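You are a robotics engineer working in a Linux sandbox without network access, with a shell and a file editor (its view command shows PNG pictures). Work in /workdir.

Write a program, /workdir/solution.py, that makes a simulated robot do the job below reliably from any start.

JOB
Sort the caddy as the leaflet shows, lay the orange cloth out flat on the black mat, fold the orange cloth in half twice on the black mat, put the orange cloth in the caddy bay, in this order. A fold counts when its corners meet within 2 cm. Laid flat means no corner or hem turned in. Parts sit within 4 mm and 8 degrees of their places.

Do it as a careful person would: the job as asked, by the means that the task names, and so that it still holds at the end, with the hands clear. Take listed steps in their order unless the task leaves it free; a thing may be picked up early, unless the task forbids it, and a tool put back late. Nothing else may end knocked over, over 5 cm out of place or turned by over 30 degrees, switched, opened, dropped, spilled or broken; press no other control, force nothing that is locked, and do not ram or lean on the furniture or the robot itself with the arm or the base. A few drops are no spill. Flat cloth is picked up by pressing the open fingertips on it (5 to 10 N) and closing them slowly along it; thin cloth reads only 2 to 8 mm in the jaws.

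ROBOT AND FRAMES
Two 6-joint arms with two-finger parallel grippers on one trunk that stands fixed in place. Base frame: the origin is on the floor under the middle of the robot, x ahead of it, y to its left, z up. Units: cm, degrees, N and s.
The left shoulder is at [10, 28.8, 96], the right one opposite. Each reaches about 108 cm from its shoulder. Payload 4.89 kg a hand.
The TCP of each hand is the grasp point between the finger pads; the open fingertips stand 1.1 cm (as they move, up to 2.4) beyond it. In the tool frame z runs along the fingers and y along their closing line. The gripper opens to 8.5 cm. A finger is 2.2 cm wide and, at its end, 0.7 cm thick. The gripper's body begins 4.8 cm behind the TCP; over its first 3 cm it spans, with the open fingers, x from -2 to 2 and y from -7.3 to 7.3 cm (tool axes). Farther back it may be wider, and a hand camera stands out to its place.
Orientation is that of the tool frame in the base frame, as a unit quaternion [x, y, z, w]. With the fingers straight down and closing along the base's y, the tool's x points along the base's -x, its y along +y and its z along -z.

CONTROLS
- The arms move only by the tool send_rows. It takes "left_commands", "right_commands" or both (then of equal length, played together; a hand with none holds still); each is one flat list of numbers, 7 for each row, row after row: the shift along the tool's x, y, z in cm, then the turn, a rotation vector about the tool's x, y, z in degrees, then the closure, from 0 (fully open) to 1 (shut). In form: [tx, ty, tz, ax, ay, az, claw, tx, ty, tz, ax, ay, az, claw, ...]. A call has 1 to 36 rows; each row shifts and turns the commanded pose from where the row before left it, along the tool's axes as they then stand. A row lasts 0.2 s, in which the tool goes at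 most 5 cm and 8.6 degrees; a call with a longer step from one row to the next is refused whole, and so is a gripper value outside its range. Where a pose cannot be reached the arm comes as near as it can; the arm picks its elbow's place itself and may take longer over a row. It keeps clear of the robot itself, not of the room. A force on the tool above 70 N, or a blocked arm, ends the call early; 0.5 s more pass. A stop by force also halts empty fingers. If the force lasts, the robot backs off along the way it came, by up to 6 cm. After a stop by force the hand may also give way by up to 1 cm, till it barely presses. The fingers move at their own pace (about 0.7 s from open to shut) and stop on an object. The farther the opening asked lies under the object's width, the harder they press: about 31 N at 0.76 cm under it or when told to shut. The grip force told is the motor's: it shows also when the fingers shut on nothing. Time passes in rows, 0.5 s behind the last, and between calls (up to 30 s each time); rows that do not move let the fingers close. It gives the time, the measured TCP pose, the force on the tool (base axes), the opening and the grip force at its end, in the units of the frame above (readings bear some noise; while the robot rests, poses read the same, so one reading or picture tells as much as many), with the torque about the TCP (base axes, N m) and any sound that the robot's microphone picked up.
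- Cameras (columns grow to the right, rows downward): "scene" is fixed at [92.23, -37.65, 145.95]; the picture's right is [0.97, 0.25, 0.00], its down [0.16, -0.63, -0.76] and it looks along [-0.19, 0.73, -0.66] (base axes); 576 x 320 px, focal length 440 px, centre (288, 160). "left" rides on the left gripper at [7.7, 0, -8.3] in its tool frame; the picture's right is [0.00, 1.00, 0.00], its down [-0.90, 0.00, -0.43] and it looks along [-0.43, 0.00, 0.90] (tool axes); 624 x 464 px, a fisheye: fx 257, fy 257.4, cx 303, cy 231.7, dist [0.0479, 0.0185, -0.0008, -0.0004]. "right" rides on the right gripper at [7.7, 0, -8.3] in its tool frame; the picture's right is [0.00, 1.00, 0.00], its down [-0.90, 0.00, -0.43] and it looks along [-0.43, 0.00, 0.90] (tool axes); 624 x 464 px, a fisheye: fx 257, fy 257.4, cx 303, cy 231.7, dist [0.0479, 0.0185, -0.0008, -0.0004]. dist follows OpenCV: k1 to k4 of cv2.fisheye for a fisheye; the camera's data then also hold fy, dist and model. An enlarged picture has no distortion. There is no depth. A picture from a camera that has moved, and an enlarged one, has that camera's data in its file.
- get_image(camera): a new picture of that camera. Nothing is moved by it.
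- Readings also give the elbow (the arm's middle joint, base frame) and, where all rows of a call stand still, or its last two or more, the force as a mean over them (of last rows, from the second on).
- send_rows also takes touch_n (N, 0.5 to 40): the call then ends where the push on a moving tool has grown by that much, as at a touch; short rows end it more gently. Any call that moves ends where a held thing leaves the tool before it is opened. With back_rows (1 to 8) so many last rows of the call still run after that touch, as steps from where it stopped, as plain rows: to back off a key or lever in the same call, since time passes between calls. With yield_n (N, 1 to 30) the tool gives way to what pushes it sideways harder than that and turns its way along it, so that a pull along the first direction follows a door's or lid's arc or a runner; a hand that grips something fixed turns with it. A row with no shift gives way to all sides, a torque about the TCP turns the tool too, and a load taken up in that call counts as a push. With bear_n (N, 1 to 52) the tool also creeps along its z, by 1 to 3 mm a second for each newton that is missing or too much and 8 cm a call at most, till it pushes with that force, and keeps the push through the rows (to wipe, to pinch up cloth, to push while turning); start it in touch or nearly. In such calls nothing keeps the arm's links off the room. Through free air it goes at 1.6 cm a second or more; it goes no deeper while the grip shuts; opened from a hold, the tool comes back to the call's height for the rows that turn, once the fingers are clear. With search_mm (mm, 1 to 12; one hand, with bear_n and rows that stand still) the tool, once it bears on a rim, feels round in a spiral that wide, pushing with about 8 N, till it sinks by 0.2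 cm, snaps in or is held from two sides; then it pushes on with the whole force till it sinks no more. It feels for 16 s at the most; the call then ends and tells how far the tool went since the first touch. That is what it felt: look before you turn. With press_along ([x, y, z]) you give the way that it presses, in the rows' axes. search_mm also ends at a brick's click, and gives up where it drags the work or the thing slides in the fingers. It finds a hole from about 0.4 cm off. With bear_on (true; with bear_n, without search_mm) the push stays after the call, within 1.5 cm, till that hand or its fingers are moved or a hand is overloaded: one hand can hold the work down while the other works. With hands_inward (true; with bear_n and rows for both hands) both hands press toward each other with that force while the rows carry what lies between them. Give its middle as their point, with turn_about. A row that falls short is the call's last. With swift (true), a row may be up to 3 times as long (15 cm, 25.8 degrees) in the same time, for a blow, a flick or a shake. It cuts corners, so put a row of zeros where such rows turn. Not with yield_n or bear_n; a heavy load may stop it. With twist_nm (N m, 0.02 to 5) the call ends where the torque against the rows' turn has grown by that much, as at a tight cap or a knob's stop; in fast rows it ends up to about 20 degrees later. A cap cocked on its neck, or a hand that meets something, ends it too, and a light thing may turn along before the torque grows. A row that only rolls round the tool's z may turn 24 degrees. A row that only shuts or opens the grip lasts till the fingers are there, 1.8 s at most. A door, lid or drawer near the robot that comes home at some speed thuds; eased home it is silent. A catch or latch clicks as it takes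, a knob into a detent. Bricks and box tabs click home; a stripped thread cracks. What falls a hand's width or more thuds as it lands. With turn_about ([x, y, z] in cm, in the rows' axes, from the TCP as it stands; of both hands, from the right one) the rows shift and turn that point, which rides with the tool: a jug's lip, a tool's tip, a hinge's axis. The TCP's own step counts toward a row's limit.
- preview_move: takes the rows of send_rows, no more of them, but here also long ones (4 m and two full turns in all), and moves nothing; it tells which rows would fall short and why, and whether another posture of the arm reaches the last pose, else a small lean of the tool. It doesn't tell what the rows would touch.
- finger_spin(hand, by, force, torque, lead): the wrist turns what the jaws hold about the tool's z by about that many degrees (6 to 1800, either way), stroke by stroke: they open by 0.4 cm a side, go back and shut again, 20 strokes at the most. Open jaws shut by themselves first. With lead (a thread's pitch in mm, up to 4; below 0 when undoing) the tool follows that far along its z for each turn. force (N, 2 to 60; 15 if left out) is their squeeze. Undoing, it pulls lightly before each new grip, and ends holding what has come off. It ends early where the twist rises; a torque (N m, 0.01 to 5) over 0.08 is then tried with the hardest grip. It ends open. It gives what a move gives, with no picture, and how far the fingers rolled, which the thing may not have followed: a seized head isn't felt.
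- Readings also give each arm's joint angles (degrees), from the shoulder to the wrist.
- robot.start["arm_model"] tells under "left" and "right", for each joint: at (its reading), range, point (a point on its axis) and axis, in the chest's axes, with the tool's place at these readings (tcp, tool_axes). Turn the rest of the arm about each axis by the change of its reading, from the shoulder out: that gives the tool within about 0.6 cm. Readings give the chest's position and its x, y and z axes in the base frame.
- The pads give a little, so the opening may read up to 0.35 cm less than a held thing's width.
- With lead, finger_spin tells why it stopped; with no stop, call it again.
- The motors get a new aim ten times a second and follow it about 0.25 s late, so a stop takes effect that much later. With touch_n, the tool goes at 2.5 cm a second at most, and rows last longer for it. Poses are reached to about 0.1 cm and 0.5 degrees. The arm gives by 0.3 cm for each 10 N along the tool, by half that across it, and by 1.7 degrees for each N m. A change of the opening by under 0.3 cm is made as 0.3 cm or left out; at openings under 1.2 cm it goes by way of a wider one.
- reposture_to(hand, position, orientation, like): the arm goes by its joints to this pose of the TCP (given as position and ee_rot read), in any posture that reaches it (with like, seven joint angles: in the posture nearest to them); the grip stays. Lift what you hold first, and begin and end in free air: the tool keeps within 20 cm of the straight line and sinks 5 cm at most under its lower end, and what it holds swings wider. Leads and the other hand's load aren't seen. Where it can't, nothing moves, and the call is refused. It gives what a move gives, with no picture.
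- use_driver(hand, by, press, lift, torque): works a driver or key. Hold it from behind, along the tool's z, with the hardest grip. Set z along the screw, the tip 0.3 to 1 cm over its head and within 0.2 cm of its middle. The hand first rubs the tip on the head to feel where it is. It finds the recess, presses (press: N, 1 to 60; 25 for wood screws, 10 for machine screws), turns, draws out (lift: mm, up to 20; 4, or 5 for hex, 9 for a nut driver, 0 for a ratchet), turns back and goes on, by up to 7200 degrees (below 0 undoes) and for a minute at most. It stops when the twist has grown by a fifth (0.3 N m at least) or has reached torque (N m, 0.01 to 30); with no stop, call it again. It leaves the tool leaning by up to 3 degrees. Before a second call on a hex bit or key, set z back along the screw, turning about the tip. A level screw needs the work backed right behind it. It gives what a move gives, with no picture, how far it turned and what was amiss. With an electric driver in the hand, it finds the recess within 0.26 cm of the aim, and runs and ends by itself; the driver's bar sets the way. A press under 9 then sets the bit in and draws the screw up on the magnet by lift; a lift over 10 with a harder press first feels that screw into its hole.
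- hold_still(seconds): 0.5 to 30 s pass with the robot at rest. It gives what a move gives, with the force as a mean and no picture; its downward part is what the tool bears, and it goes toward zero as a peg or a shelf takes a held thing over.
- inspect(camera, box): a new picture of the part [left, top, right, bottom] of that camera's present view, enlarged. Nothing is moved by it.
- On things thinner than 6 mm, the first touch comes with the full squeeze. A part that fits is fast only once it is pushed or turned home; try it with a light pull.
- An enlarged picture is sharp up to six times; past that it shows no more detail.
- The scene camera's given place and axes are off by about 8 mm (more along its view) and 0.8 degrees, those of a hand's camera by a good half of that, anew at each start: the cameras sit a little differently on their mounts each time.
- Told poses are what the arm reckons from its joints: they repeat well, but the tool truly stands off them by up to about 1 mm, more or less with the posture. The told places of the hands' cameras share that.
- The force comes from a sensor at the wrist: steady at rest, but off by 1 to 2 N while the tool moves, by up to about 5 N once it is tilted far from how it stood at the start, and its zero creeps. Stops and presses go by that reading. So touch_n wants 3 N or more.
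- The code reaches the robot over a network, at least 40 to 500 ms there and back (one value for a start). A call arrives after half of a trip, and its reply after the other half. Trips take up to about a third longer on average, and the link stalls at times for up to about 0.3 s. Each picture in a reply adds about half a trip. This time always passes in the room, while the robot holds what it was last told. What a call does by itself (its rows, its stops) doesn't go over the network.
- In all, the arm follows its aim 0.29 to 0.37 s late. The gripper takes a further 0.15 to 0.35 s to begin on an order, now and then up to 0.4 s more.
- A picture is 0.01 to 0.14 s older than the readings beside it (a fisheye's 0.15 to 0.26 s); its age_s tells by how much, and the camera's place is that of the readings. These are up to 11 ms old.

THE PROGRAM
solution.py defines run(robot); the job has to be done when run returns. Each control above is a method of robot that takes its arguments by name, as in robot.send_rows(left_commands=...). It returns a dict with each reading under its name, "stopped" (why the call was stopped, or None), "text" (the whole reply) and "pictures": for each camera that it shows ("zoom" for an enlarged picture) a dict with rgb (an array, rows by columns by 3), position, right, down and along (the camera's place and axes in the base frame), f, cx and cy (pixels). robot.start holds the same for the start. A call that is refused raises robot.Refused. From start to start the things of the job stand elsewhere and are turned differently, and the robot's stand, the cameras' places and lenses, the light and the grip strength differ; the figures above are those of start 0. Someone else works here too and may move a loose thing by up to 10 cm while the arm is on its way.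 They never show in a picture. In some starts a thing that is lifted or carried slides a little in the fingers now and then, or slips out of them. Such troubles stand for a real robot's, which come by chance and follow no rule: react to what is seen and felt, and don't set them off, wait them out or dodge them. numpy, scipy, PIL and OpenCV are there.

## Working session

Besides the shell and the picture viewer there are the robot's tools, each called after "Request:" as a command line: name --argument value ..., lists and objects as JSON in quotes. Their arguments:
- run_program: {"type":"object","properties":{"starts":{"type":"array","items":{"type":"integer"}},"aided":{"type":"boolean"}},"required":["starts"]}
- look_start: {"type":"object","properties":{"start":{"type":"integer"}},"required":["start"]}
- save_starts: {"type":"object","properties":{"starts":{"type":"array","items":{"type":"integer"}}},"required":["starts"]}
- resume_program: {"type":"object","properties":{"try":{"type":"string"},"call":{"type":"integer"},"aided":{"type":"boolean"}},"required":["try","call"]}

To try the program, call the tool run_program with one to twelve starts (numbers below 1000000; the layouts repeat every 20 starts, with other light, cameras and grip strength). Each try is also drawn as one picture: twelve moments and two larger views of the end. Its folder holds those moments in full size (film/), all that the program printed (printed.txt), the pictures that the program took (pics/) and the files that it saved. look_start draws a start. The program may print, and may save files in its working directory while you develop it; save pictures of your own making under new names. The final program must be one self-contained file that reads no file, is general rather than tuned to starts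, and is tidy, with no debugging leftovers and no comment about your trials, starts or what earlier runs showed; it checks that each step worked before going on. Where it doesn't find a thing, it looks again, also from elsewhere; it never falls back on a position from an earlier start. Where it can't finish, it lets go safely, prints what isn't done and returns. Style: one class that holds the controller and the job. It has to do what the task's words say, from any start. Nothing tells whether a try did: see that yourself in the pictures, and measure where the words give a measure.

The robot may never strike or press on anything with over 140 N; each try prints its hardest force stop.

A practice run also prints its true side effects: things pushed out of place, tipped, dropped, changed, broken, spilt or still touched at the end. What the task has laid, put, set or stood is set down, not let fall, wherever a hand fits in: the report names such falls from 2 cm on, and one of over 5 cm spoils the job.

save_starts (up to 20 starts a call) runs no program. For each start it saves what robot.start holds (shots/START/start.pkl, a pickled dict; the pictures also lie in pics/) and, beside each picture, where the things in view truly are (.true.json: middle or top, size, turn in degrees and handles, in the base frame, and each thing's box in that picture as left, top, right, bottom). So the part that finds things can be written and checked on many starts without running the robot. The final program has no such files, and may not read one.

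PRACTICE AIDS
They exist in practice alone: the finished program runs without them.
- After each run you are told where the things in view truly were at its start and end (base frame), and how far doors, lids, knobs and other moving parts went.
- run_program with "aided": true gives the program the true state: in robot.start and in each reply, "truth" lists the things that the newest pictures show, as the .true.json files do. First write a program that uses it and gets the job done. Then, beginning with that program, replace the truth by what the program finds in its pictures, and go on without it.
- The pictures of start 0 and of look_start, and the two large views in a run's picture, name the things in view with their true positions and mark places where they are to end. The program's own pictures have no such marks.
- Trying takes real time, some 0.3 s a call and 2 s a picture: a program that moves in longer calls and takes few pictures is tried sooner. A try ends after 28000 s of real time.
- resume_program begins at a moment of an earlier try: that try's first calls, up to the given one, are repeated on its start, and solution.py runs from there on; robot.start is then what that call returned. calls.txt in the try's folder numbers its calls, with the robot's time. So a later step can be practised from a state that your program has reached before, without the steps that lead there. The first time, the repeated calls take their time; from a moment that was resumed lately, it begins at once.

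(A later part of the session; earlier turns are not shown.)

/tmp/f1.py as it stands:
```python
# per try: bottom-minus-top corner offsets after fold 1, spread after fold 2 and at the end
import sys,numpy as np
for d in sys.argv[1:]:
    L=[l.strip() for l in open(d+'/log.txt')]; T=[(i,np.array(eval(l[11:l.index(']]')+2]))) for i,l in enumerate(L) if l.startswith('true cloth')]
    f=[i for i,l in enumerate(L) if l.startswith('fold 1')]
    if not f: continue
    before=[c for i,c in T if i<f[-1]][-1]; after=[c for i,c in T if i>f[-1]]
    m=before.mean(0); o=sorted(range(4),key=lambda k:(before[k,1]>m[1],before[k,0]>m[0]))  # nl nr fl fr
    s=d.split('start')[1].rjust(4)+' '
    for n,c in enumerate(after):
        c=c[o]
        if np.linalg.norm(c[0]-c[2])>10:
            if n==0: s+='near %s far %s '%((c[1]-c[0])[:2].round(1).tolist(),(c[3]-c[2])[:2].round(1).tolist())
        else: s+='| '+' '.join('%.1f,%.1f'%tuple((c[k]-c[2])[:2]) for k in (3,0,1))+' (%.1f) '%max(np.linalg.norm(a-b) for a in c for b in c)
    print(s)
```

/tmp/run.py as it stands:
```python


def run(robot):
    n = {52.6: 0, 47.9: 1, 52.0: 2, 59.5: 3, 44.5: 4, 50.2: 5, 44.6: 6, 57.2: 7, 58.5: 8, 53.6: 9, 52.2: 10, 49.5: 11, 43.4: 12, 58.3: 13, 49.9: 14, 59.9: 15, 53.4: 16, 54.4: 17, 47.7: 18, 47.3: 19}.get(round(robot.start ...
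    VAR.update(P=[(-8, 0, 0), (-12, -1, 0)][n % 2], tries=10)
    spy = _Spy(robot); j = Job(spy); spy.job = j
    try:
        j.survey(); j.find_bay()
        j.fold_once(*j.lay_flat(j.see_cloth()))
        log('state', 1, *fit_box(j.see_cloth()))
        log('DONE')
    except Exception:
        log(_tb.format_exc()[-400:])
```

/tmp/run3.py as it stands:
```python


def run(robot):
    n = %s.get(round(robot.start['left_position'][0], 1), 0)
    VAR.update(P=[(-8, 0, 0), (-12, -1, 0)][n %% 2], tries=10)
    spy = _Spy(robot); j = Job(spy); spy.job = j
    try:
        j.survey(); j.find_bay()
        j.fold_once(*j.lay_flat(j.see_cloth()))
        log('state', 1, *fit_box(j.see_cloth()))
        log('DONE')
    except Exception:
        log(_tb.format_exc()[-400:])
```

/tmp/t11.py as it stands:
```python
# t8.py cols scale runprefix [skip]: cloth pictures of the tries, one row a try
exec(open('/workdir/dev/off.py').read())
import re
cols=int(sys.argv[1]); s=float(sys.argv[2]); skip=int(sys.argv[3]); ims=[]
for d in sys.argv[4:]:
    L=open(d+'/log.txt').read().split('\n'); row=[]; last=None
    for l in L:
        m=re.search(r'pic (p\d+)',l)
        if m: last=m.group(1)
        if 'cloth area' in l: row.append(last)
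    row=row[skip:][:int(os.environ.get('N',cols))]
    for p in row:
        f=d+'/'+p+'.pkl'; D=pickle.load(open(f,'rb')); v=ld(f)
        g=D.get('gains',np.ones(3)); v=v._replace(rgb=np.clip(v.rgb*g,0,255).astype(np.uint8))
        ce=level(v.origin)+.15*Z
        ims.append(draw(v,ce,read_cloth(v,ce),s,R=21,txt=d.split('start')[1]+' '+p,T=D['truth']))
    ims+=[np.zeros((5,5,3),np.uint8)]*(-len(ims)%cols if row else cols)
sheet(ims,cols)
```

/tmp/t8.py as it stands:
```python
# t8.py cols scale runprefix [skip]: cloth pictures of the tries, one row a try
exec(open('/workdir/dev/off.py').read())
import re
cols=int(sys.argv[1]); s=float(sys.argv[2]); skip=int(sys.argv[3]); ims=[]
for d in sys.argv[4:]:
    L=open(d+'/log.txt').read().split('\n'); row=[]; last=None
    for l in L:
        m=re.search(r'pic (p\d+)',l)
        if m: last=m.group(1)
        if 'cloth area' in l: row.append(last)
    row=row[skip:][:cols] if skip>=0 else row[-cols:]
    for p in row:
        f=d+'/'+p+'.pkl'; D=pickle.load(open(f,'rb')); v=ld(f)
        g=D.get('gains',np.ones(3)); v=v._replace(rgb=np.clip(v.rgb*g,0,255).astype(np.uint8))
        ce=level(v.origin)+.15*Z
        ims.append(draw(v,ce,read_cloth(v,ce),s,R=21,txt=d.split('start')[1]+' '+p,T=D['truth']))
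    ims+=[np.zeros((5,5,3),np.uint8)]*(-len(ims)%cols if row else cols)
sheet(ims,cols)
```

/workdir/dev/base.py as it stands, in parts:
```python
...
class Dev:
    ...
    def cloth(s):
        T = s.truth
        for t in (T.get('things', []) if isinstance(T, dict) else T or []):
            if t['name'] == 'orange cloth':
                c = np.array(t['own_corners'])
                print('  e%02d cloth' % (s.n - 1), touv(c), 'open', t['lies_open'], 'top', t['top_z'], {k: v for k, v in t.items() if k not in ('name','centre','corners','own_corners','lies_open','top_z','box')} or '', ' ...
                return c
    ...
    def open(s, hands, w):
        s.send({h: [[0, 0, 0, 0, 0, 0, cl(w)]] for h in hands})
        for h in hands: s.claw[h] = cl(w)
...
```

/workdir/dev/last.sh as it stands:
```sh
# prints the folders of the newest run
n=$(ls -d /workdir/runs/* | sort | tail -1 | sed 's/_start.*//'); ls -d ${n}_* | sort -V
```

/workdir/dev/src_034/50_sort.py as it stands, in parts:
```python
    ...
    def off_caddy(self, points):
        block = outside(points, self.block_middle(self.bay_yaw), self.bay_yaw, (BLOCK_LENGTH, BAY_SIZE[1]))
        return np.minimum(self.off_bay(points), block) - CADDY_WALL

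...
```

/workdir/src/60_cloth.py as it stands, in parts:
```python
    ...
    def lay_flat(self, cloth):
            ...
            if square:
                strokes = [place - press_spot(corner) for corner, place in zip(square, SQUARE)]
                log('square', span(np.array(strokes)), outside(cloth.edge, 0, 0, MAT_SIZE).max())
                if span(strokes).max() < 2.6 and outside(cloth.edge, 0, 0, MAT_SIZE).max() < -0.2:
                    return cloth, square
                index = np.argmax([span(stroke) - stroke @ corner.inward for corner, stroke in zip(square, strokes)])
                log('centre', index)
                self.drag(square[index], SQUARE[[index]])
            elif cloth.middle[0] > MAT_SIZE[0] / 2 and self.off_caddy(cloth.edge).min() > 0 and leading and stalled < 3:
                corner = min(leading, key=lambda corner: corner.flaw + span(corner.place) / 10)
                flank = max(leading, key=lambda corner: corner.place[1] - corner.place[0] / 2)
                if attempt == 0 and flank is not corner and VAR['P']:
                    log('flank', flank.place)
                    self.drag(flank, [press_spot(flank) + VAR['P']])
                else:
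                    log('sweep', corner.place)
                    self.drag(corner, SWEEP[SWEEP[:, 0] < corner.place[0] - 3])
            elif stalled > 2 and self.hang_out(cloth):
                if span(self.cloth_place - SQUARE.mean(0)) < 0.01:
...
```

Request:
run_program --starts '[0,1,2,3,4,5,6,7]' --aided true

```text
start 0: the program ran to its end; ended at 255 s after 118 calls; force stops 0; side effects: none; picture: runs/037_start0/film.png
truly, at the start (base frame, cm): blue guitar polish bottle middle [83.8, 27.0, 79.1], turned -45.0 degrees; yellow fretboard oil bottle middle [88.5, 22.3, 78.6], turned -45.0 degrees; green string cleaner bottle middle [77.4, 25.3, 78.1], turned -45.0 degrees; white nut lubricant bottle middle [86.8, 15.9, 77.6], turned -45.0 degrees; red wax pot middle [75.7, 18.9, 76.5], turned -45.0 degrees; purple coarse fret eraser middle [80.4, 14.2, 76.7], turned -45.0 degrees; pink fine fret eraser middle [82.1, 20.6, 76.7], turned -45.0 degrees; orange cloth middle [96.6, 35.7, 75.6], its own corners [[96.6, 45.8, 74.1], [87.1, 35.0, 74.1], [99.2, 26.5, 74.1], [108.1, 36.4, 74.2]], 32% lying open; black mat top [66.5, 44.6, 74.2], turned -45.0 degrees; caddy bay top [82.1, 20.6, 74.7], turned -45.0 degrees
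truly, at the end (base frame, cm): blue guitar polish bottle middle [83.8, 27.0, 79.1], turned -45.0 degrees; yellow fretboard oil bottle middle [88.5, 22.3, 78.6], turned -45.0 degrees; green string cleaner bottle middle [77.4, 25.3, 78.1], turned -45.0 degrees; white nut lubricant bottle middle [86.8, 15.9, 77.6], turned -45.0 degrees; red wax pot middle [75.7, 18.9, 76.5], turned -45.0 degrees; purple coarse fret eraser middle [80.4, 14.2, 76.7], turned -45.0 degrees; pink fine fret eraser middle [82.1, 20.6, 76.7], turned -45.0 degrees; orange cloth middle [71.3, 43.2, 75.0], its own corners [[89.8, 47.0, 74.3], [78.4, 46.3, 74.3], [62.4, 33.4, 74.8], [71.3, 39.4, 74.5]], 38% lying open; black mat top [66.5, 44.6, 74.2], turned -45.0 degrees; caddy bay top [82.1, 20.6, 74.7], turned -45.0 degrees

start 1: the program ran to its end; ended at 246 s after 118 calls; force stops 0; side effects: none; picture: runs/037_start1/film.png
truly, at the start (base frame, cm): blue guitar polish bottle middle [83.8, 27.0, 79.1], turned -45.0 degrees; yellow fretboard oil bottle middle [88.5, 22.3, 78.6], turned -45.0 degrees; green string cleaner bottle middle [77.4, 25.2, 78.1], turned -45.0 degrees; white nut lubricant bottle middle [86.8, 15.9, 77.6], turned -45.0 degrees; red wax pot middle [75.7, 18.9, 76.5], turned -45.0 degrees; purple coarse fret eraser middle [80.4, 14.2, 76.7], turned -45.0 degrees; pink fine fret eraser middle [82.1, 20.6, 76.7], turned -45.0 degrees; orange cloth middle [96.6, 35.7, 75.6], its own corners [[96.6, 45.8, 74.1], [87.1, 35.0, 74.1], [99.2, 26.5, 74.1], [108.1, 36.4, 74.2]], 32% lying open; black mat top [66.5, 44.6, 74.2], turned -45.0 degrees; caddy bay top [82.1, 20.6, 74.7], turned -45.0 degrees; blue t-shirt middle [32.9, 81.8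, 77.1], its own corners (two of the hem, then the upper outer ends) [[25.4, 80.7, 74.4], [29.5, 80.1, 74.4], [39.2, 78.3, 74.3], [22.3, 84.5, 74.3]], the middle of its top edge [43.8, 88.8, 75.6], 18% lying open
truly, at the end (base frame, cm): blue guitar polish bottle middle [83.8, 27.0, 79.1], turned -45.0 degrees; yellow fretboard oil bottle middle [88.5, 22.3, 78.6], turned -45.0 degrees; green string cleaner bottle middle [77.4, 25.2, 78.1], turned -45.0 degrees; white nut lubricant bottle middle [86.8, 15.9, 77.6], turned -45.0 degrees; red wax pot middle [75.7, 18.9, 76.5], turned -45.0 degrees; purple coarse fret eraser middle [80.4, 14.2, 76.7], turned -45.0 degrees; pink fine fret eraser middle [82.1, 20.6, 76.7], turned -45.0 degrees; orange cloth middle [64.0, 55.8, 74.7], its own corners [[79.2, 67.1, 74.1], [73.0, 40.0, 74.3], [59.6, 59.3, 75.3], [65.6, 60.5, 74.9]], 66% lying open; black mat top [66.5, 44.6, 74.2], turned -45.0 degrees; caddy bay top [82.1, 20.6, 74.7], turned -45.0 degrees

start 2: the program ran to its end; ended at 240 s after 106 calls; force stops 0; side effects: none; picture: runs/037_start2/film.png
truly, at the start (base frame, cm): blue guitar polish bottle middle [83.8, 27.0, 79.1], turned -45.0 degrees; yellow fretboard oil bottle middle [88.5, 22.3, 78.6], turned -45.0 degrees; green string cleaner bottle middle [77.4, 25.2, 78.1], turned -45.0 degrees; white nut lubricant bottle middle [86.8, 15.9, 77.6], turned -45.0 degrees; red wax pot middle [75.7, 18.9, 76.5], turned -45.0 degrees; purple coarse fret eraser middle [80.4, 14.2, 76.7], turned -45.0 degrees; pink fine fret eraser middle [82.1, 20.6, 76.7], turned -45.0 degrees; orange cloth middle [96.6, 35.7, 75.6], its own corners [[96.6, 45.8, 74.1], [87.1, 35.0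, 74.1], [99.2, 26.5, 74.1], [108.1, 36.4, 74.2]], 32% lying open; black mat top [66.5, 44.6, 74.2], turned -45.0 degrees; caddy bay top [82.1, 20.6, 74.7], turned -45.0 degrees; blue t-shirt middle [32.9, 81.8, 77.1], its own corners (two of the hem, then the upper outer ends) [[25.4, 80.7, 74.4], [29.5, 80.1, 74.4], [39.2, 78.3, 74.3], [22.3, 84.5, 74.3]], the middle of its top edge [43.8, 88.8, 75.6], 18% lying open; care kit caddy middle [86.3, 16.3, 75.3], turned -45.0 degrees
truly, at the end (base frame, cm): blue guitar polish bottle middle [83.8, 27.0, 79.1], turned -45.0 degrees; yellow fretboard oil bottle middle [88.5, 22.3, 78.6], turned -45.0 degrees; green string cleaner bottle middle [77.4, 25.2, 78.1], turned -45.0 degrees; white nut lubricant bottle middle [86.8, 15.9, 77.6], turned -45.0 degrees; red wax pot middle [75.7, 18.9, 76.5], turned -45.0 degrees; purple coarse fret eraser middle [80.4, 14.2, 76.7], turned -45.0 degrees; pink fine fret eraser middle [82.1, 20.6, 76.7], turned -45.0 degrees; orange cloth middle [69.0, 40.1, 74.5], its own corners [[53.5, 35.0, 74.5], [54.4, 35.0, 74.3], [74.8, 54.2, 74.3], [74.0, 53.8, 74.4]], 53% lying open; black mat top [66.5, 44.6, 74.2], turned -45.0 degrees; caddy bay top [82.1, 20.6, 74.7], turned -45.0 degrees

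start 3: the program ran to its end; ended at 272 s after 125 calls; force stops 0; side effects: none; picture: runs/037_start3/film.png
truly, at the start (base frame, cm): blue guitar polish bottle middle [83.8, 27.0, 79.1], turned -45.0 degrees; yellow fretboard oil bottle middle [88.5, 22.3, 78.6], turned -45.0 degrees; green string cleaner bottle middle [77.4, 25.2, 78.1], turned -45.0 degrees; white nut lubricant bottle middle [86.8, 15.9, 77.6], turned -45.0 degrees; red wax pot middle [75.7, 18.9, 76.5], turned -45.0 degrees; purple coarse fret eraser middle [80.4, 14.2, 76.7], turned -45.0 degrees; pink fine fret eraser middle [82.1, 20.6, 76.7], turned -45.0 degrees; orange cloth middle [96.6, 35.7, 75.6], its own corners [[96.6, 45.8, 74.1], [87.1, 35.0, 74.1], [99.2, 26.5, 74.1], [108.1, 36.4, 74.2]], 32% lying open; black mat top [66.5, 44.6, 74.2], turned -45.0 degrees; caddy bay top [82.1, 20.6, 74.7], turned -45.0 degrees; care kit caddy middle [86.3, 16.3, 75.3], turned -45.0 degrees
truly, at the end (base frame, cm): blue guitar polish bottle middle [83.8, 27.0, 79.1], turned -45.0 degrees; yellow fretboard oil bottle middle [88.5, 22.3, 78.6], turned -45.0 degrees; green string cleaner bottle middle [77.4, 25.2, 78.1], turned -45.0 degrees; white nut lubricant bottle middle [86.8, 15.9, 77.6], turned -45.0 degrees; red wax pot middle [75.7, 18.9, 76.5], turned -45.0 degrees; purple coarse fret eraser middle [80.4, 14.2, 76.7], turned -45.0 degrees; pink fine fret eraser middle [82.1, 20.6, 76.7], turned -45.0 degrees; orange cloth middle [75.4, 51.1, 74.8], its own corners [[82.8, 47.8, 74.7], [89.1, 47.1, 74.1], [79.8, 41.5, 74.9], [61.2, 51.5, 74.5]], 53% lying open; black mat top [66.5, 44.6, 74.2], turned -45.0 degrees; caddy bay top [82.1, 20.6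, 74.7], turned -45.0 degrees

start 4: the program ran to its end; ended at 299 s after 118 calls; force stops 0; side effects: none; picture: runs/037_start4/film.png
truly, at the start (base frame, cm): blue guitar polish bottle middle [83.8, 27.0, 79.1], turned -45.0 degrees; yellow fretboard oil bottle middle [88.5, 22.3, 78.6], turned -45.0 degrees; green string cleaner bottle middle [77.4, 25.3, 78.1], turned -45.0 degrees; white nut lubricant bottle middle [86.8, 15.9, 77.6], turned -45.0 degrees; red wax pot middle [75.7, 18.9, 76.5], turned -45.0 degrees; purple coarse fret eraser middle [80.4, 14.2, 76.7], turned -45.0 degrees; pink fine fret eraser middle [82.1, 20.6, 76.7], turned -45.0 degrees; orange cloth middle [96.6, 35.7, 75.6], its own corners [[96.6, 45.8, 74.1], [87.1, 35.0, 74.1], [99.2, 26.5, 74.1], [108.1, 36.4, 74.2]], 32% lying open; black mat top [66.5, 44.6, 74.2], turned -45.0 degrees; caddy bay top [82.1, 20.6, 74.7], turned -45.0 degrees; blue t-shirt middle [32.8, 81.8, 77.1], its own corners (two of the hem, then the upper outer ends) [[25.4, 80.7, 74.4], [29.5, 80.1, 74.4], [39.2, 78.4, 74.3], [22.3, 84.5, 74.3]], the middle of its top edge [43.8, 88.8, 75.6], 18% lying open
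truly, at the end (base frame, cm): blue guitar polish bottle middle [83.8, 27.0, 79.1], turned -45.0 degrees; yellow fretboard oil bottle middle [88.5, 22.3, 78.6], turned -45.0 degrees; green string cleaner bottle middle [77.4, 25.3, 78.1], turned -45.0 degrees; white nut lubricant bottle middle [86.8, 15.9, 77.6], turned -45.0 degrees; red wax pot middle [75.7, 18.9, 76.5], turned -45.0 degrees; purple coarse fret eraser middle [80.4, 14.2, 76.7], turned -45.0 degrees; pink fine fret eraser middle [82.1, 20.6, 76.7], turned -45.0 degrees; orange cloth middle [61.5, 56.4, 74.7], its own corners [[68.2, 37.8, 74.3], [49.1, 53.0, 74.3], [63.9, 60.8, 75.9], [60.7, 59.2, 77.3]], 66% lying open; black mat top [66.5, 44.6, 74.2], turned -45.0 degrees; caddy bay top [82.1, 20.6, 74.7], turned -45.0 degrees

start 5: the program ran to its end; ended at 226 s after 97 calls; force stops 0; side effects: none; picture: runs/037_start5/film.png
truly, at the start (base frame, cm): blue guitar polish bottle middle [83.8, 27.0, 79.1], turned -45.0 degrees; yellow fretboard oil bottle middle [88.5, 22.3, 78.6], turned -45.0 degrees; green string cleaner bottle middle [77.4, 25.2, 78.1], turned -45.0 degrees; white nut lubricant bottle middle [86.8, 15.9, 77.6], turned -45.0 degrees; red wax pot middle [75.7, 18.9, 76.5], turned -45.0 degrees; purple coarse fret eraser middle [80.4, 14.2, 76.7], turned -45.0 degrees; pink fine fret eraser middle [82.1, 20.6, 76.7], turned -45.0 degrees; orange cloth middle [96.6, 35.7, 75.6], its own corners [[96.6, 45.8, 74.1], [87.1, 35.0, 74.1], [99.2, 26.5, 74.1], [108.1, 36.4, 74.2]], 32% lying open; black mat top [66.5, 44.6, 74.2], turned -45.0 degrees; caddy bay top [82.1, 20.6, 74.7], turned -45.0 degrees; blue t-shirt middle [32.9, 81.8,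 77.1], its own corners (two of the hem, then the upper outer ends) [[25.4, 80.7, 74.4], [29.5, 80.1, 74.4], [39.2, 78.3, 74.3], [22.3, 84.5, 74.3]], the middle of its top edge [43.8, 88.8, 75.6], 18% lying open
truly, at the end (base frame, cm): blue guitar polish bottle middle [83.8, 27.0, 79.1], turned -45.0 degrees; yellow fretboard oil bottle middle [88.5, 22.3, 78.6], turned -45.0 degrees; green string cleaner bottle middle [77.4, 25.2, 78.1], turned -45.0 degrees; white nut lubricant bottle middle [86.8, 15.9, 77.6], turned -45.0 degrees; red wax pot middle [75.7, 18.9, 76.5], turned -45.0 degrees; purple coarse fret eraser middle [80.4, 14.2, 76.7], turned -45.0 degrees; pink fine fret eraser middle [82.1, 20.6, 76.7], turned -45.0 degrees; orange cloth middle [69.1, 40.6, 74.5], its own corners [[74.0, 55.9, 74.6], [55.2, 35.7, 74.6], [54.8, 35.2, 74.3], [74.4, 54.6, 74.3]], 53% lying open; black mat top [66.5, 44.6, 74.2], turned -45.0 degrees; caddy bay top [82.1, 20.6, 74.7], turned -45.0 degrees

start 6: the program ran to its end; ended at 195 s after 97 calls; force stops 0; side effects: none; picture: runs/037_start6/film.png
truly, at the start (base frame, cm): blue guitar polish bottle middle [83.8, 27.0, 79.1], turned -45.0 degrees; yellow fretboard oil bottle middle [88.5, 22.3, 78.6], turned -45.0 degrees; green string cleaner bottle middle [77.4, 25.2, 78.1], turned -45.0 degrees; white nut lubricant bottle middle [86.8, 15.9, 77.6], turned -45.0 degrees; red wax pot middle [75.7, 18.9, 76.5], turned -45.0 degrees; purple coarse fret eraser middle [80.4, 14.2, 76.7], turned -45.0 degrees; pink fine fret eraser middle [82.1, 20.6, 76.7], turned -45.0 degrees; orange cloth middle [96.6, 35.7, 75.6], its own corners [[96.6, 45.8, 74.1], [87.1, 35.0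, 74.1], [99.2, 26.5, 74.1], [108.1, 36.4, 74.2]], 32% lying open; black mat top [66.5, 44.6, 74.2], turned -45.0 degrees; caddy bay top [82.1, 20.6, 74.7], turned -45.0 degrees; care kit caddy middle [86.3, 16.3, 75.3], turned -45.0 degrees; blue t-shirt middle [32.9, 81.8, 77.1], its own corners (two of the hem, then the upper outer ends) [[25.4, 80.7, 74.4], [29.5, 80.1, 74.4], [39.2, 78.3, 74.3], [22.3, 84.5, 74.3]], the middle of its top edge [43.8, 88.8, 75.6], 18% lying open
truly, at the end (base frame, cm): blue guitar polish bottle middle [83.8, 27.0, 79.1], turned -45.0 degrees; yellow fretboard oil bottle middle [88.5, 22.3, 78.6], turned -45.0 degrees; green string cleaner bottle middle [77.4, 25.2, 78.1], turned -45.0 degrees; white nut lubricant bottle middle [86.8, 15.9, 77.6], turned -45.0 degrees; red wax pot middle [75.7, 18.9, 76.5], turned -45.0 degrees; purple coarse fret eraser middle [80.4, 14.2, 76.7], turned -45.0 degrees; pink fine fret eraser middle [82.1, 20.6, 76.7], turned -45.0 degrees; orange cloth middle [70.5, 39.8, 74.5], its own corners [[75.5, 55.0, 74.5], [56.1, 34.7, 74.5], [56.3, 34.5, 74.3], [76.1, 54.1, 74.3]], 52% lying open; black mat top [66.5, 44.6, 74.2], turned -45.0 degrees; caddy bay top [82.1, 20.6, 74.7], turned -45.0 degrees

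start 7: the program ran to its end; ended at 243 s after 118 calls; force stops 0; side effects: none; picture: runs/037_start7/film.png
truly, at the start (base frame, cm): blue guitar polish bottle middle [83.8, 27.0, 79.1], turned -45.0 degrees; yellow fretboard oil bottle middle [88.5, 22.3, 78.6], turned -45.0 degrees; green string cleaner bottle middle [77.4, 25.2, 78.1], turned -45.0 degrees; white nut lubricant bottle middle [86.8, 15.9, 77.6], turned -45.0 degrees; red wax pot middle [75.7, 18.9, 76.5], turned -45.0 degrees; purple coarse fret eraser middle [80.4, 14.2, 76.7], turned -45.0 degrees; pink fine fret eraser middle [82.1, 20.6, 76.7], turned -45.0 degrees; orange cloth middle [96.6, 35.7, 75.6], its own corners [[96.6, 45.8, 74.1], [87.1, 35.0, 74.1], [99.2, 26.5, 74.1], [108.1, 36.4, 74.2]], 32% lying open; black mat top [66.5, 44.6, 74.2], turned -45.0 degrees; caddy bay top [82.1, 20.6, 74.7], turned -45.0 degrees
truly, at the end (base frame, cm): blue guitar polish bottle middle [83.8, 27.0, 79.1], turned -45.0 degrees; yellow fretboard oil bottle middle [88.5, 22.3, 78.6], turned -45.0 degrees; green string cleaner bottle middle [77.4, 25.2, 78.1], turned -45.0 degrees; white nut lubricant bottle middle [86.8, 15.9, 77.6], turned -45.0 degrees; red wax pot middle [75.7, 18.9, 76.5], turned -45.0 degrees; purple coarse fret eraser middle [80.4, 14.2, 76.7], turned -45.0 degrees; pink fine fret eraser middle [82.1, 20.6, 76.7], turned -45.0 degrees; orange cloth middle [76.4, 47.2, 74.7], its own corners [[78.7, 31.4, 74.7], [86.5, 39.6, 74.2], [80.8, 43.7, 74.5], [63.1, 47.0, 74.3]], 52% lying open; black mat top [66.5, 44.6, 74.2], turned -45.0 degrees; caddy bay top [82.1, 20.6, 74.7], turned -45.0 degrees; leaflet middle [104.0, 55.4, 87.3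], turned -46.0 degrees
```

```bash
cd /workdir; python3 /tmp/sum.py $(sh dev/last.sh); python3 /tmp/f1.py $(sh dev/last.sh); N=4 python3 /tmp/t11.py 8 4.4 1 $(sh dev/last.sh)
```

```text
0: | A0.31 flank [17.92, 16.8, -0.05] | A0.5 shake out P0.37 | A0.29(m6.9) pull2 | A0.29 pull3 | A0.31 pull0 | A0.32(m7.7) pull2 | A0.33 pull3 | A0.34 pull1 | A0.35 pull0 | A0.33 pull2 | A0.35 RuntimeError: the cloth would not lie flat
1: | A0.31 flank [17.9, 16.87, -0.05] | A0.59 shake out P0.4 | A0.46 pull2 | A0.49 pull0 | A0.49 pull2 | A0.49 pull0 | A0.49 pull1 | A0.64 pull3 | A0.65 pull1 | A0.65 pull3 | A0.65 RuntimeError: the cloth would not lie flat
2: | A0.31 flank [17.59, 17.23, -0.05] | A0.54 sweep | A0.74 pull2 | A0.93 pull0 | A0.93 pull3 | A0.98 pull1 | A1.01 c3 | A1.01 P0.25/0.25 | A0.51(m0.9) [13.87x27.55 b1.08] DONE
3: | A0.31 flank [17.84, 16.72, -0.05] | A0.62 pull3 | A0.73 shake out P0.0 P0.23 | A0.47(m6.9) pull2 | A0.47(m7.2) pull1 | A0.41(m5.0) pull2 | A0.44(m4.3) pull0 | A0.48(m6.7) pull1 | A0.41(m6.6) pull3 | A0.5(m6.3) pull2 | A0.51(m6.9) RuntimeError: the cloth would not lie flat
4: | A0.31 flank [17.94, 16.73, -0.05] | A0.5 shake out P0.32 | A0.5 pull2 | A0.51 pull1 | A0.52 pull3 | A0.62 pull0 | A0.63 pull1 | A0.63 pull2 | A0.63 pull0 | A0.62 pull3 | A0.64 RuntimeError: the cloth would not lie flat
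5: | A0.31 flank [17.99, 16.8, -0.05] | A0.64 pull3 | A0.69 pull0 | A0.91 pull2 | A1.01 c0 | A1.01 c1 | A1.01 P0.24/0.28 | A0.52(m1.4) [13.78x28.0 b0.6] DONE
6: | A0.31 flank [17.56, 17.21, -0.05] | A0.53 pull3 | A0.8 pull0 | A0.84 pull2 | A0.95 pull1 | A0.96 c3 | A0.98 P0.27/0.23 | A0.51(m1.1) [13.83x27.89 b0.64] DONE
7: | A0.31 flank [17.9, 16.88, -0.05] | A0.6 pull3 | A0.69 shake out P0.32 | A0.4(m5.9) pull1 | A0.47 pull2 | A0.46 pull3 | A0.46 pull1 | A0.48 pull2 | A0.48 pull0 | A0.5 pull2 | A0.5 RuntimeError: the cloth would not lie flat
   2 near [0.7, 0.6] far [0.2, 0.8] 
   5 near [0.1, -0.6] far [1.2, -0.6] 
   6 near [0.3, 0.0] far [1.1, -0.2] 
```

```bash
cd /workdir && N=8 python3 /tmp/t11.py 8 4.4 1 runs/037_start{0,1,3,4,7}
```

```text
(no output)
```

View /workdir/v/m.png

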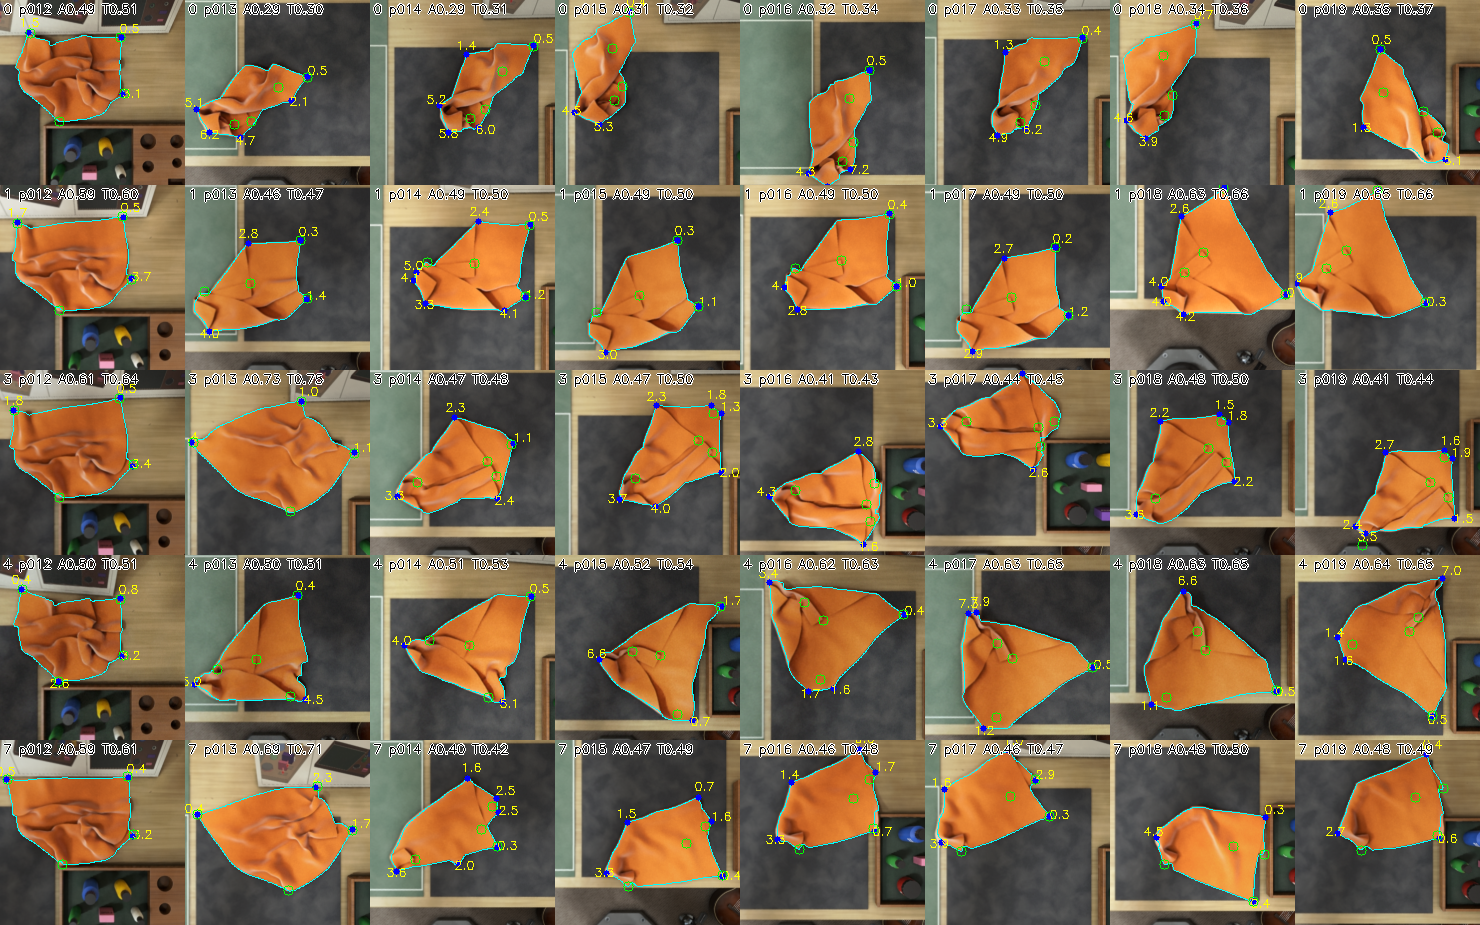

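```bash
cd /workdir && python3 - <<'E'
p='/workdir/src/60_cloth.py'; s=open(p).read()
s=s.replace("flank = max(leading, key","flank = max(cloth.corners, key")
s=s.replace("self.off_caddy(cloth.edge).min() > 0 and leading and stalled < 3","self.off_caddy(cloth.middle) > 0 and leading and stalled < 3")
open(p,'w').write(s)
E
sed -i 's/tries=10/tries=7/' /tmp/run3.py; python3 /tmp/mkv.py /tmp/run3.py; sh mk.sh /tmp/run.py
```

```text
20
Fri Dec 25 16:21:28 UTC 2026
```

Request:
run_program --starts '[0,1,2,3,4,5]' --aided true

```text
start 0: the program ran to its end; ended at 168 s after 89 calls; force stops 0; side effects: none; picture: runs/038_start0/film.png
truly, at the start (base frame, cm): blue guitar polish bottle middle [83.8, 27.0, 79.1], turned -45.0 degrees; yellow fretboard oil bottle middle [88.5, 22.3, 78.6], turned -45.0 degrees; green string cleaner bottle middle [77.4, 25.3, 78.1], turned -45.0 degrees; white nut lubricant bottle middle [86.8, 15.9, 77.6], turned -45.0 degrees; red wax pot middle [75.7, 18.9, 76.5], turned -45.0 degrees; purple coarse fret eraser middle [80.4, 14.2, 76.7], turned -45.0 degrees; pink fine fret eraser middle [82.1, 20.6, 76.7], turned -45.0 degrees; orange cloth middle [96.6, 35.7, 75.6], its own corners [[96.6, 45.8, 74.1], [87.1, 35.0, 74.1], [99.2, 26.5, 74.1], [108.1, 36.4, 74.2]], 32% lying open; black mat top [66.5, 44.6, 74.2], turned -45.0 degrees; caddy bay top [82.1, 20.6, 74.7], turned -45.0 degrees
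truly, at the end (base frame, cm): blue guitar polish bottle middle [83.8, 27.0, 79.1], turned -45.0 degrees; yellow fretboard oil bottle middle [88.5, 22.3, 78.6], turned -45.0 degrees; green string cleaner bottle middle [77.4, 25.3, 78.1], turned -45.0 degrees; white nut lubricant bottle middle [86.8, 15.9, 77.6], turned -45.0 degrees; red wax pot middle [75.7, 18.9, 76.5], turned -45.0 degrees; purple coarse fret eraser middle [80.4, 14.2, 76.7], turned -45.0 degrees; pink fine fret eraser middle [82.1, 20.6, 76.7], turned -45.0 degrees; orange cloth middle [65.1, 43.8, 74.3], its own corners [[44.5, 44.6, 74.4], [63.6, 24.3, 74.3], [84.7, 42.7, 74.3], [65.6, 63.1, 74.3]], 100% lying open; black mat top [66.5, 44.6, 74.2], turned -45.0 degrees; caddy bay top [82.1, 20.6, 74.7], turned -45.0 degrees

start 1: the program ran to its end; ended at 179 s after 89 calls; force stops 0; side effects: none; picture: runs/038_start1/film.png
truly, at the start (base frame, cm): blue guitar polish bottle middle [83.8, 27.0, 79.1], turned -45.0 degrees; yellow fretboard oil bottle middle [88.5, 22.3, 78.6], turned -45.0 degrees; green string cleaner bottle middle [77.4, 25.2, 78.1], turned -45.0 degrees; white nut lubricant bottle middle [86.8, 15.9, 77.6], turned -45.0 degrees; red wax pot middle [75.7, 18.9, 76.5], turned -45.0 degrees; purple coarse fret eraser middle [80.4, 14.2, 76.7], turned -45.0 degrees; pink fine fret eraser middle [82.1, 20.6, 76.7], turned -45.0 degrees; orange cloth middle [96.6, 35.7, 75.6], its own corners [[96.6, 45.8, 74.1], [87.1, 35.0, 74.1], [99.2, 26.5, 74.1], [108.1, 36.4, 74.2]], 32% lying open; black mat top [66.5, 44.6, 74.2], turned -45.0 degrees; caddy bay top [82.1, 20.6, 74.7], turned -45.0 degrees; blue t-shirt middle [32.9, 81.8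, 77.1], its own corners (two of the hem, then the upper outer ends) [[25.4, 80.7, 74.4], [29.5, 80.1, 74.4], [39.2, 78.3, 74.3], [22.3, 84.5, 74.3]], the middle of its top edge [43.8, 88.8, 75.6], 18% lying open
truly, at the end (base frame, cm): blue guitar polish bottle middle [83.8, 27.0, 79.1], turned -45.0 degrees; yellow fretboard oil bottle middle [88.5, 22.3, 78.6], turned -45.0 degrees; green string cleaner bottle middle [77.4, 25.2, 78.1], turned -45.0 degrees; white nut lubricant bottle middle [86.8, 15.9, 77.6], turned -45.0 degrees; red wax pot middle [75.7, 18.9, 76.5], turned -45.0 degrees; purple coarse fret eraser middle [80.4, 14.2, 76.7], turned -45.0 degrees; pink fine fret eraser middle [82.1, 20.6, 76.7], turned -45.0 degrees; orange cloth middle [69.0, 41.2, 74.5], its own corners [[53.7, 36.2, 74.7], [54.5, 36.1, 74.3], [74.4, 55.2, 74.3], [74.0, 55.0, 74.4]], 52% lying open; black mat top [66.5, 44.6, 74.2], turned -45.0 degrees; caddy bay top [82.1, 20.6, 74.7], turned -45.0 degrees

start 2: the program ran to its end; ended at 203 s after 90 calls; force stops 0; side effects: none; picture: runs/038_start2/film.png
truly, at the start (base frame, cm): blue guitar polish bottle middle [83.8, 27.0, 79.1], turned -45.0 degrees; yellow fretboard oil bottle middle [88.5, 22.3, 78.6], turned -45.0 degrees; green string cleaner bottle middle [77.4, 25.2, 78.1], turned -45.0 degrees; white nut lubricant bottle middle [86.8, 15.9, 77.6], turned -45.0 degrees; red wax pot middle [75.7, 18.9, 76.5], turned -45.0 degrees; purple coarse fret eraser middle [80.4, 14.2, 76.7], turned -45.0 degrees; pink fine fret eraser middle [82.1, 20.6, 76.7], turned -45.0 degrees; orange cloth middle [96.6, 35.7, 75.6], its own corners [[96.6, 45.8, 74.1], [87.1, 35.0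, 74.1], [99.2, 26.5, 74.1], [108.1, 36.4, 74.2]], 32% lying open; black mat top [66.5, 44.6, 74.2], turned -45.0 degrees; caddy bay top [82.1, 20.6, 74.7], turned -45.0 degrees; blue t-shirt middle [32.9, 81.8, 77.1], its own corners (two of the hem, then the upper outer ends) [[25.4, 80.7, 74.4], [29.5, 80.1, 74.4], [39.2, 78.3, 74.3], [22.3, 84.5, 74.3]], the middle of its top edge [43.8, 88.8, 75.6], 18% lying open; care kit caddy middle [86.3, 16.3, 75.3], turned -45.0 degrees
truly, at the end (base frame, cm): blue guitar polish bottle middle [83.8, 27.0, 79.1], turned -45.0 degrees; yellow fretboard oil bottle middle [88.5, 22.3, 78.6], turned -45.0 degrees; green string cleaner bottle middle [77.4, 25.2, 78.1], turned -45.0 degrees; white nut lubricant bottle middle [86.8, 15.9, 77.6], turned -45.0 degrees; red wax pot middle [75.7, 18.9, 76.5], turned -45.0 degrees; purple coarse fret eraser middle [80.4, 14.2, 76.7], turned -45.0 degrees; pink fine fret eraser middle [82.1, 20.6, 76.7], turned -45.0 degrees; orange cloth middle [69.4, 40.6, 74.5], its own corners [[54.3, 34.7, 74.9], [55.1, 34.7, 74.3], [74.4, 55.0, 74.3], [73.8, 54.8, 74.4]], 52% lying open; black mat top [66.5, 44.6, 74.2], turned -45.0 degrees; caddy bay top [82.1, 20.6, 74.7], turned -45.0 degrees

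start 3: the program ran to its end; ended at 196 s after 89 calls; force stops 0; side effects: none; picture: runs/038_start3/film.png
truly, at the start (base frame, cm): blue guitar polish bottle middle [83.8, 27.0, 79.1], turned -45.0 degrees; yellow fretboard oil bottle middle [88.5, 22.3, 78.6], turned -45.0 degrees; green string cleaner bottle middle [77.4, 25.2, 78.1], turned -45.0 degrees; white nut lubricant bottle middle [86.8, 15.9, 77.6], turned -45.0 degrees; red wax pot middle [75.7, 18.9, 76.5], turned -45.0 degrees; purple coarse fret eraser middle [80.4, 14.2, 76.7], turned -45.0 degrees; pink fine fret eraser middle [82.1, 20.6, 76.7], turned -45.0 degrees; orange cloth middle [96.6, 35.7, 75.6], its own corners [[96.6, 45.8, 74.1], [87.1, 35.0, 74.1], [99.2, 26.5, 74.1], [108.1, 36.4, 74.2]], 32% lying open; black mat top [66.5, 44.6, 74.2], turned -45.0 degrees; caddy bay top [82.1, 20.6, 74.7], turned -45.0 degrees; care kit caddy middle [86.3, 16.3, 75.3], turned -45.0 degrees
truly, at the end (base frame, cm): blue guitar polish bottle middle [83.8, 27.0, 79.1], turned -45.0 degrees; yellow fretboard oil bottle middle [88.5, 22.3, 78.6], turned -45.0 degrees; green string cleaner bottle middle [77.4, 25.2, 78.1], turned -45.0 degrees; white nut lubricant bottle middle [86.8, 15.9, 77.6], turned -45.0 degrees; red wax pot middle [75.7, 18.9, 76.5], turned -45.0 degrees; purple coarse fret eraser middle [80.4, 14.2, 76.7], turned -45.0 degrees; pink fine fret eraser middle [82.1, 20.6, 76.7], turned -45.0 degrees; orange cloth middle [69.5, 40.9, 74.4], its own corners [[54.4, 35.0, 74.6], [55.1, 35.0, 74.3], [74.3, 55.3, 74.3], [73.9, 55.2, 74.4]], 53% lying open; black mat top [66.5, 44.6, 74.2], turned -45.0 degrees; caddy bay top [82.1, 20.6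, 74.7], turned -45.0 degrees

start 4: the program ran to its end; ended at 222 s after 90 calls; force stops 0; side effects: none; picture: runs/038_start4/film.png
truly, at the start (base frame, cm): blue guitar polish bottle middle [83.8, 27.0, 79.1], turned -45.0 degrees; yellow fretboard oil bottle middle [88.5, 22.3, 78.6], turned -45.0 degrees; green string cleaner bottle middle [77.4, 25.3, 78.1], turned -45.0 degrees; white nut lubricant bottle middle [86.8, 15.9, 77.6], turned -45.0 degrees; red wax pot middle [75.7, 18.9, 76.5], turned -45.0 degrees; purple coarse fret eraser middle [80.4, 14.2, 76.7], turned -45.0 degrees; pink fine fret eraser middle [82.1, 20.6, 76.7], turned -45.0 degrees; orange cloth middle [96.6, 35.7, 75.6], its own corners [[96.6, 45.8, 74.1], [87.1, 35.0, 74.1], [99.2, 26.5, 74.1], [108.1, 36.4, 74.2]], 32% lying open; black mat top [66.5, 44.6, 74.2], turned -45.0 degrees; caddy bay top [82.1, 20.6, 74.7], turned -45.0 degrees; blue t-shirt middle [32.8, 81.8, 77.1], its own corners (two of the hem, then the upper outer ends) [[25.4, 80.7, 74.4], [29.5, 80.1, 74.4], [39.2, 78.4, 74.3], [22.3, 84.5, 74.3]], the middle of its top edge [43.8, 88.8, 75.6], 18% lying open
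truly, at the end (base frame, cm): blue guitar polish bottle middle [83.8, 27.0, 79.1], turned -45.0 degrees; yellow fretboard oil bottle middle [88.5, 22.3, 78.6], turned -45.0 degrees; green string cleaner bottle middle [77.4, 25.3, 78.1], turned -45.0 degrees; white nut lubricant bottle middle [86.8, 15.9, 77.6], turned -45.0 degrees; red wax pot middle [75.7, 18.9, 76.5], turned -45.0 degrees; purple coarse fret eraser middle [80.4, 14.2, 76.7], turned -45.0 degrees; pink fine fret eraser middle [82.1, 20.6, 76.7], turned -45.0 degrees; orange cloth middle [69.4, 40.6, 74.5], its own corners [[54.4, 34.6, 74.6], [55.2, 34.5, 74.3], [74.1, 55.0, 74.3], [73.6, 54.6, 74.5]], 53% lying open; black mat top [66.5, 44.6, 74.2], turned -45.0 degrees; caddy bay top [82.1, 20.6, 74.7], turned -45.0 degrees

start 5: the program ran to its end; ended at 204 s after 89 calls; force stops 0; side effects: none; picture: runs/038_start5/film.png
truly, at the start (base frame, cm): blue guitar polish bottle middle [83.8, 27.0, 79.1], turned -45.0 degrees; yellow fretboard oil bottle middle [88.5, 22.3, 78.6], turned -45.0 degrees; green string cleaner bottle middle [77.4, 25.2, 78.1], turned -45.0 degrees; white nut lubricant bottle middle [86.8, 15.9, 77.6], turned -45.0 degrees; red wax pot middle [75.7, 18.9, 76.5], turned -45.0 degrees; purple coarse fret eraser middle [80.4, 14.2, 76.7], turned -45.0 degrees; pink fine fret eraser middle [82.1, 20.6, 76.7], turned -45.0 degrees; orange cloth middle [96.6, 35.7, 75.6], its own corners [[96.6, 45.8, 74.1], [87.1, 35.0, 74.1], [99.2, 26.5, 74.1], [108.1, 36.4, 74.2]], 32% lying open; black mat top [66.5, 44.6, 74.2], turned -45.0 degrees; caddy bay top [82.1, 20.6, 74.7], turned -45.0 degrees; blue t-shirt middle [32.9, 81.8,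 77.1], its own corners (two of the hem, then the upper outer ends) [[25.4, 80.7, 74.4], [29.5, 80.1, 74.4], [39.2, 78.3, 74.3], [22.3, 84.5, 74.3]], the middle of its top edge [43.8, 88.8, 75.6], 18% lying open
truly, at the end (base frame, cm): blue guitar polish bottle middle [83.8, 27.0, 79.1], turned -45.0 degrees; yellow fretboard oil bottle middle [88.5, 22.3, 78.6], turned -45.0 degrees; green string cleaner bottle middle [77.4, 25.2, 78.1], turned -45.0 degrees; white nut lubricant bottle middle [86.8, 15.9, 77.6], turned -45.0 degrees; red wax pot middle [75.7, 18.9, 76.5], turned -45.0 degrees; purple coarse fret eraser middle [80.4, 14.2, 76.7], turned -45.0 degrees; pink fine fret eraser middle [82.1, 20.6, 76.7], turned -45.0 degrees; orange cloth middle [69.4, 40.6, 74.5], its own corners [[54.6, 34.5, 74.8], [55.1, 34.5, 74.3], [74.1, 55.0, 74.3], [73.7, 54.9, 74.4]], 53% lying open; black mat top [66.5, 44.6, 74.2], turned -45.0 degrees; caddy bay top [82.1, 20.6, 74.7], turned -45.0 degrees
```

```bash
cd /workdir; python3 /tmp/sum.py $(sh dev/last.sh); python3 /tmp/f1.py $(sh dev/last.sh); N=4 python3 /tmp/t11.py 8 4.4 1 $(sh dev/last.sh)
```

```text
0: | A0.31 flank [19.8, 22.15, -0.05] | A0.41 sweep | A0.76 pull2 | A0.89 pull0 | A0.93 pull3 | A0.98 pull1 | A1.0 c3 | A1.01 RuntimeError: the cloth would not lie flat
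1: | A0.31 flank [19.78, 22.24, -0.05] | A0.47 sweep | A0.77 pull1 | A0.77 pull3 | A1.01 c1 | A1.01 P0.28/0.28 | A0.51(m0.9) [13.85x27.54 b1.06] DONE
2: | A0.31 flank [19.79, 22.24, -0.05] | A0.42 sweep | A0.75 pull1 | A0.77 pull3 | A1.0 c1 | A1.01 P0.25/0.25 | A0.51(m1.0) [13.85x27.63 b1.22] DONE
3: | A0.31 flank [19.76, 22.24, -0.05] | A0.5 sweep | A0.76 pull1 | A0.78 pull3 | A1.01 c1 | A1.02 P0.27/0.23 | A0.52(m0.8) [13.84x27.73 b1.06] DONE
4: | A0.31 flank [19.8, 22.24, -0.05] | A0.41 sweep | A0.75 pull1 | A0.76 pull3 | A0.99 c1 | A1.0 P0.29/0.29 | A0.51(m0.9) [13.78x27.63 b0.99] DONE
5: | A0.31 flank [19.87, 22.21, -0.05] | A0.5 sweep | A0.75 pull1 | A0.78 pull3 | A1.0 c1 | A1.01 P0.28/0.28 | A0.51(m0.7) [13.78x27.66 b0.97] DONE
   1 near [0.6, 0.5] far [0.2, 0.4] 
   2 near [0.6, 0.5] far [0.3, 0.5] 
   3 near [0.5, 0.5] far [0.2, 0.4] 
   4 near [0.7, 0.5] far [0.1, 0.6] 
   5 near [0.3, 0.3] far [0.2, 0.3] 
```

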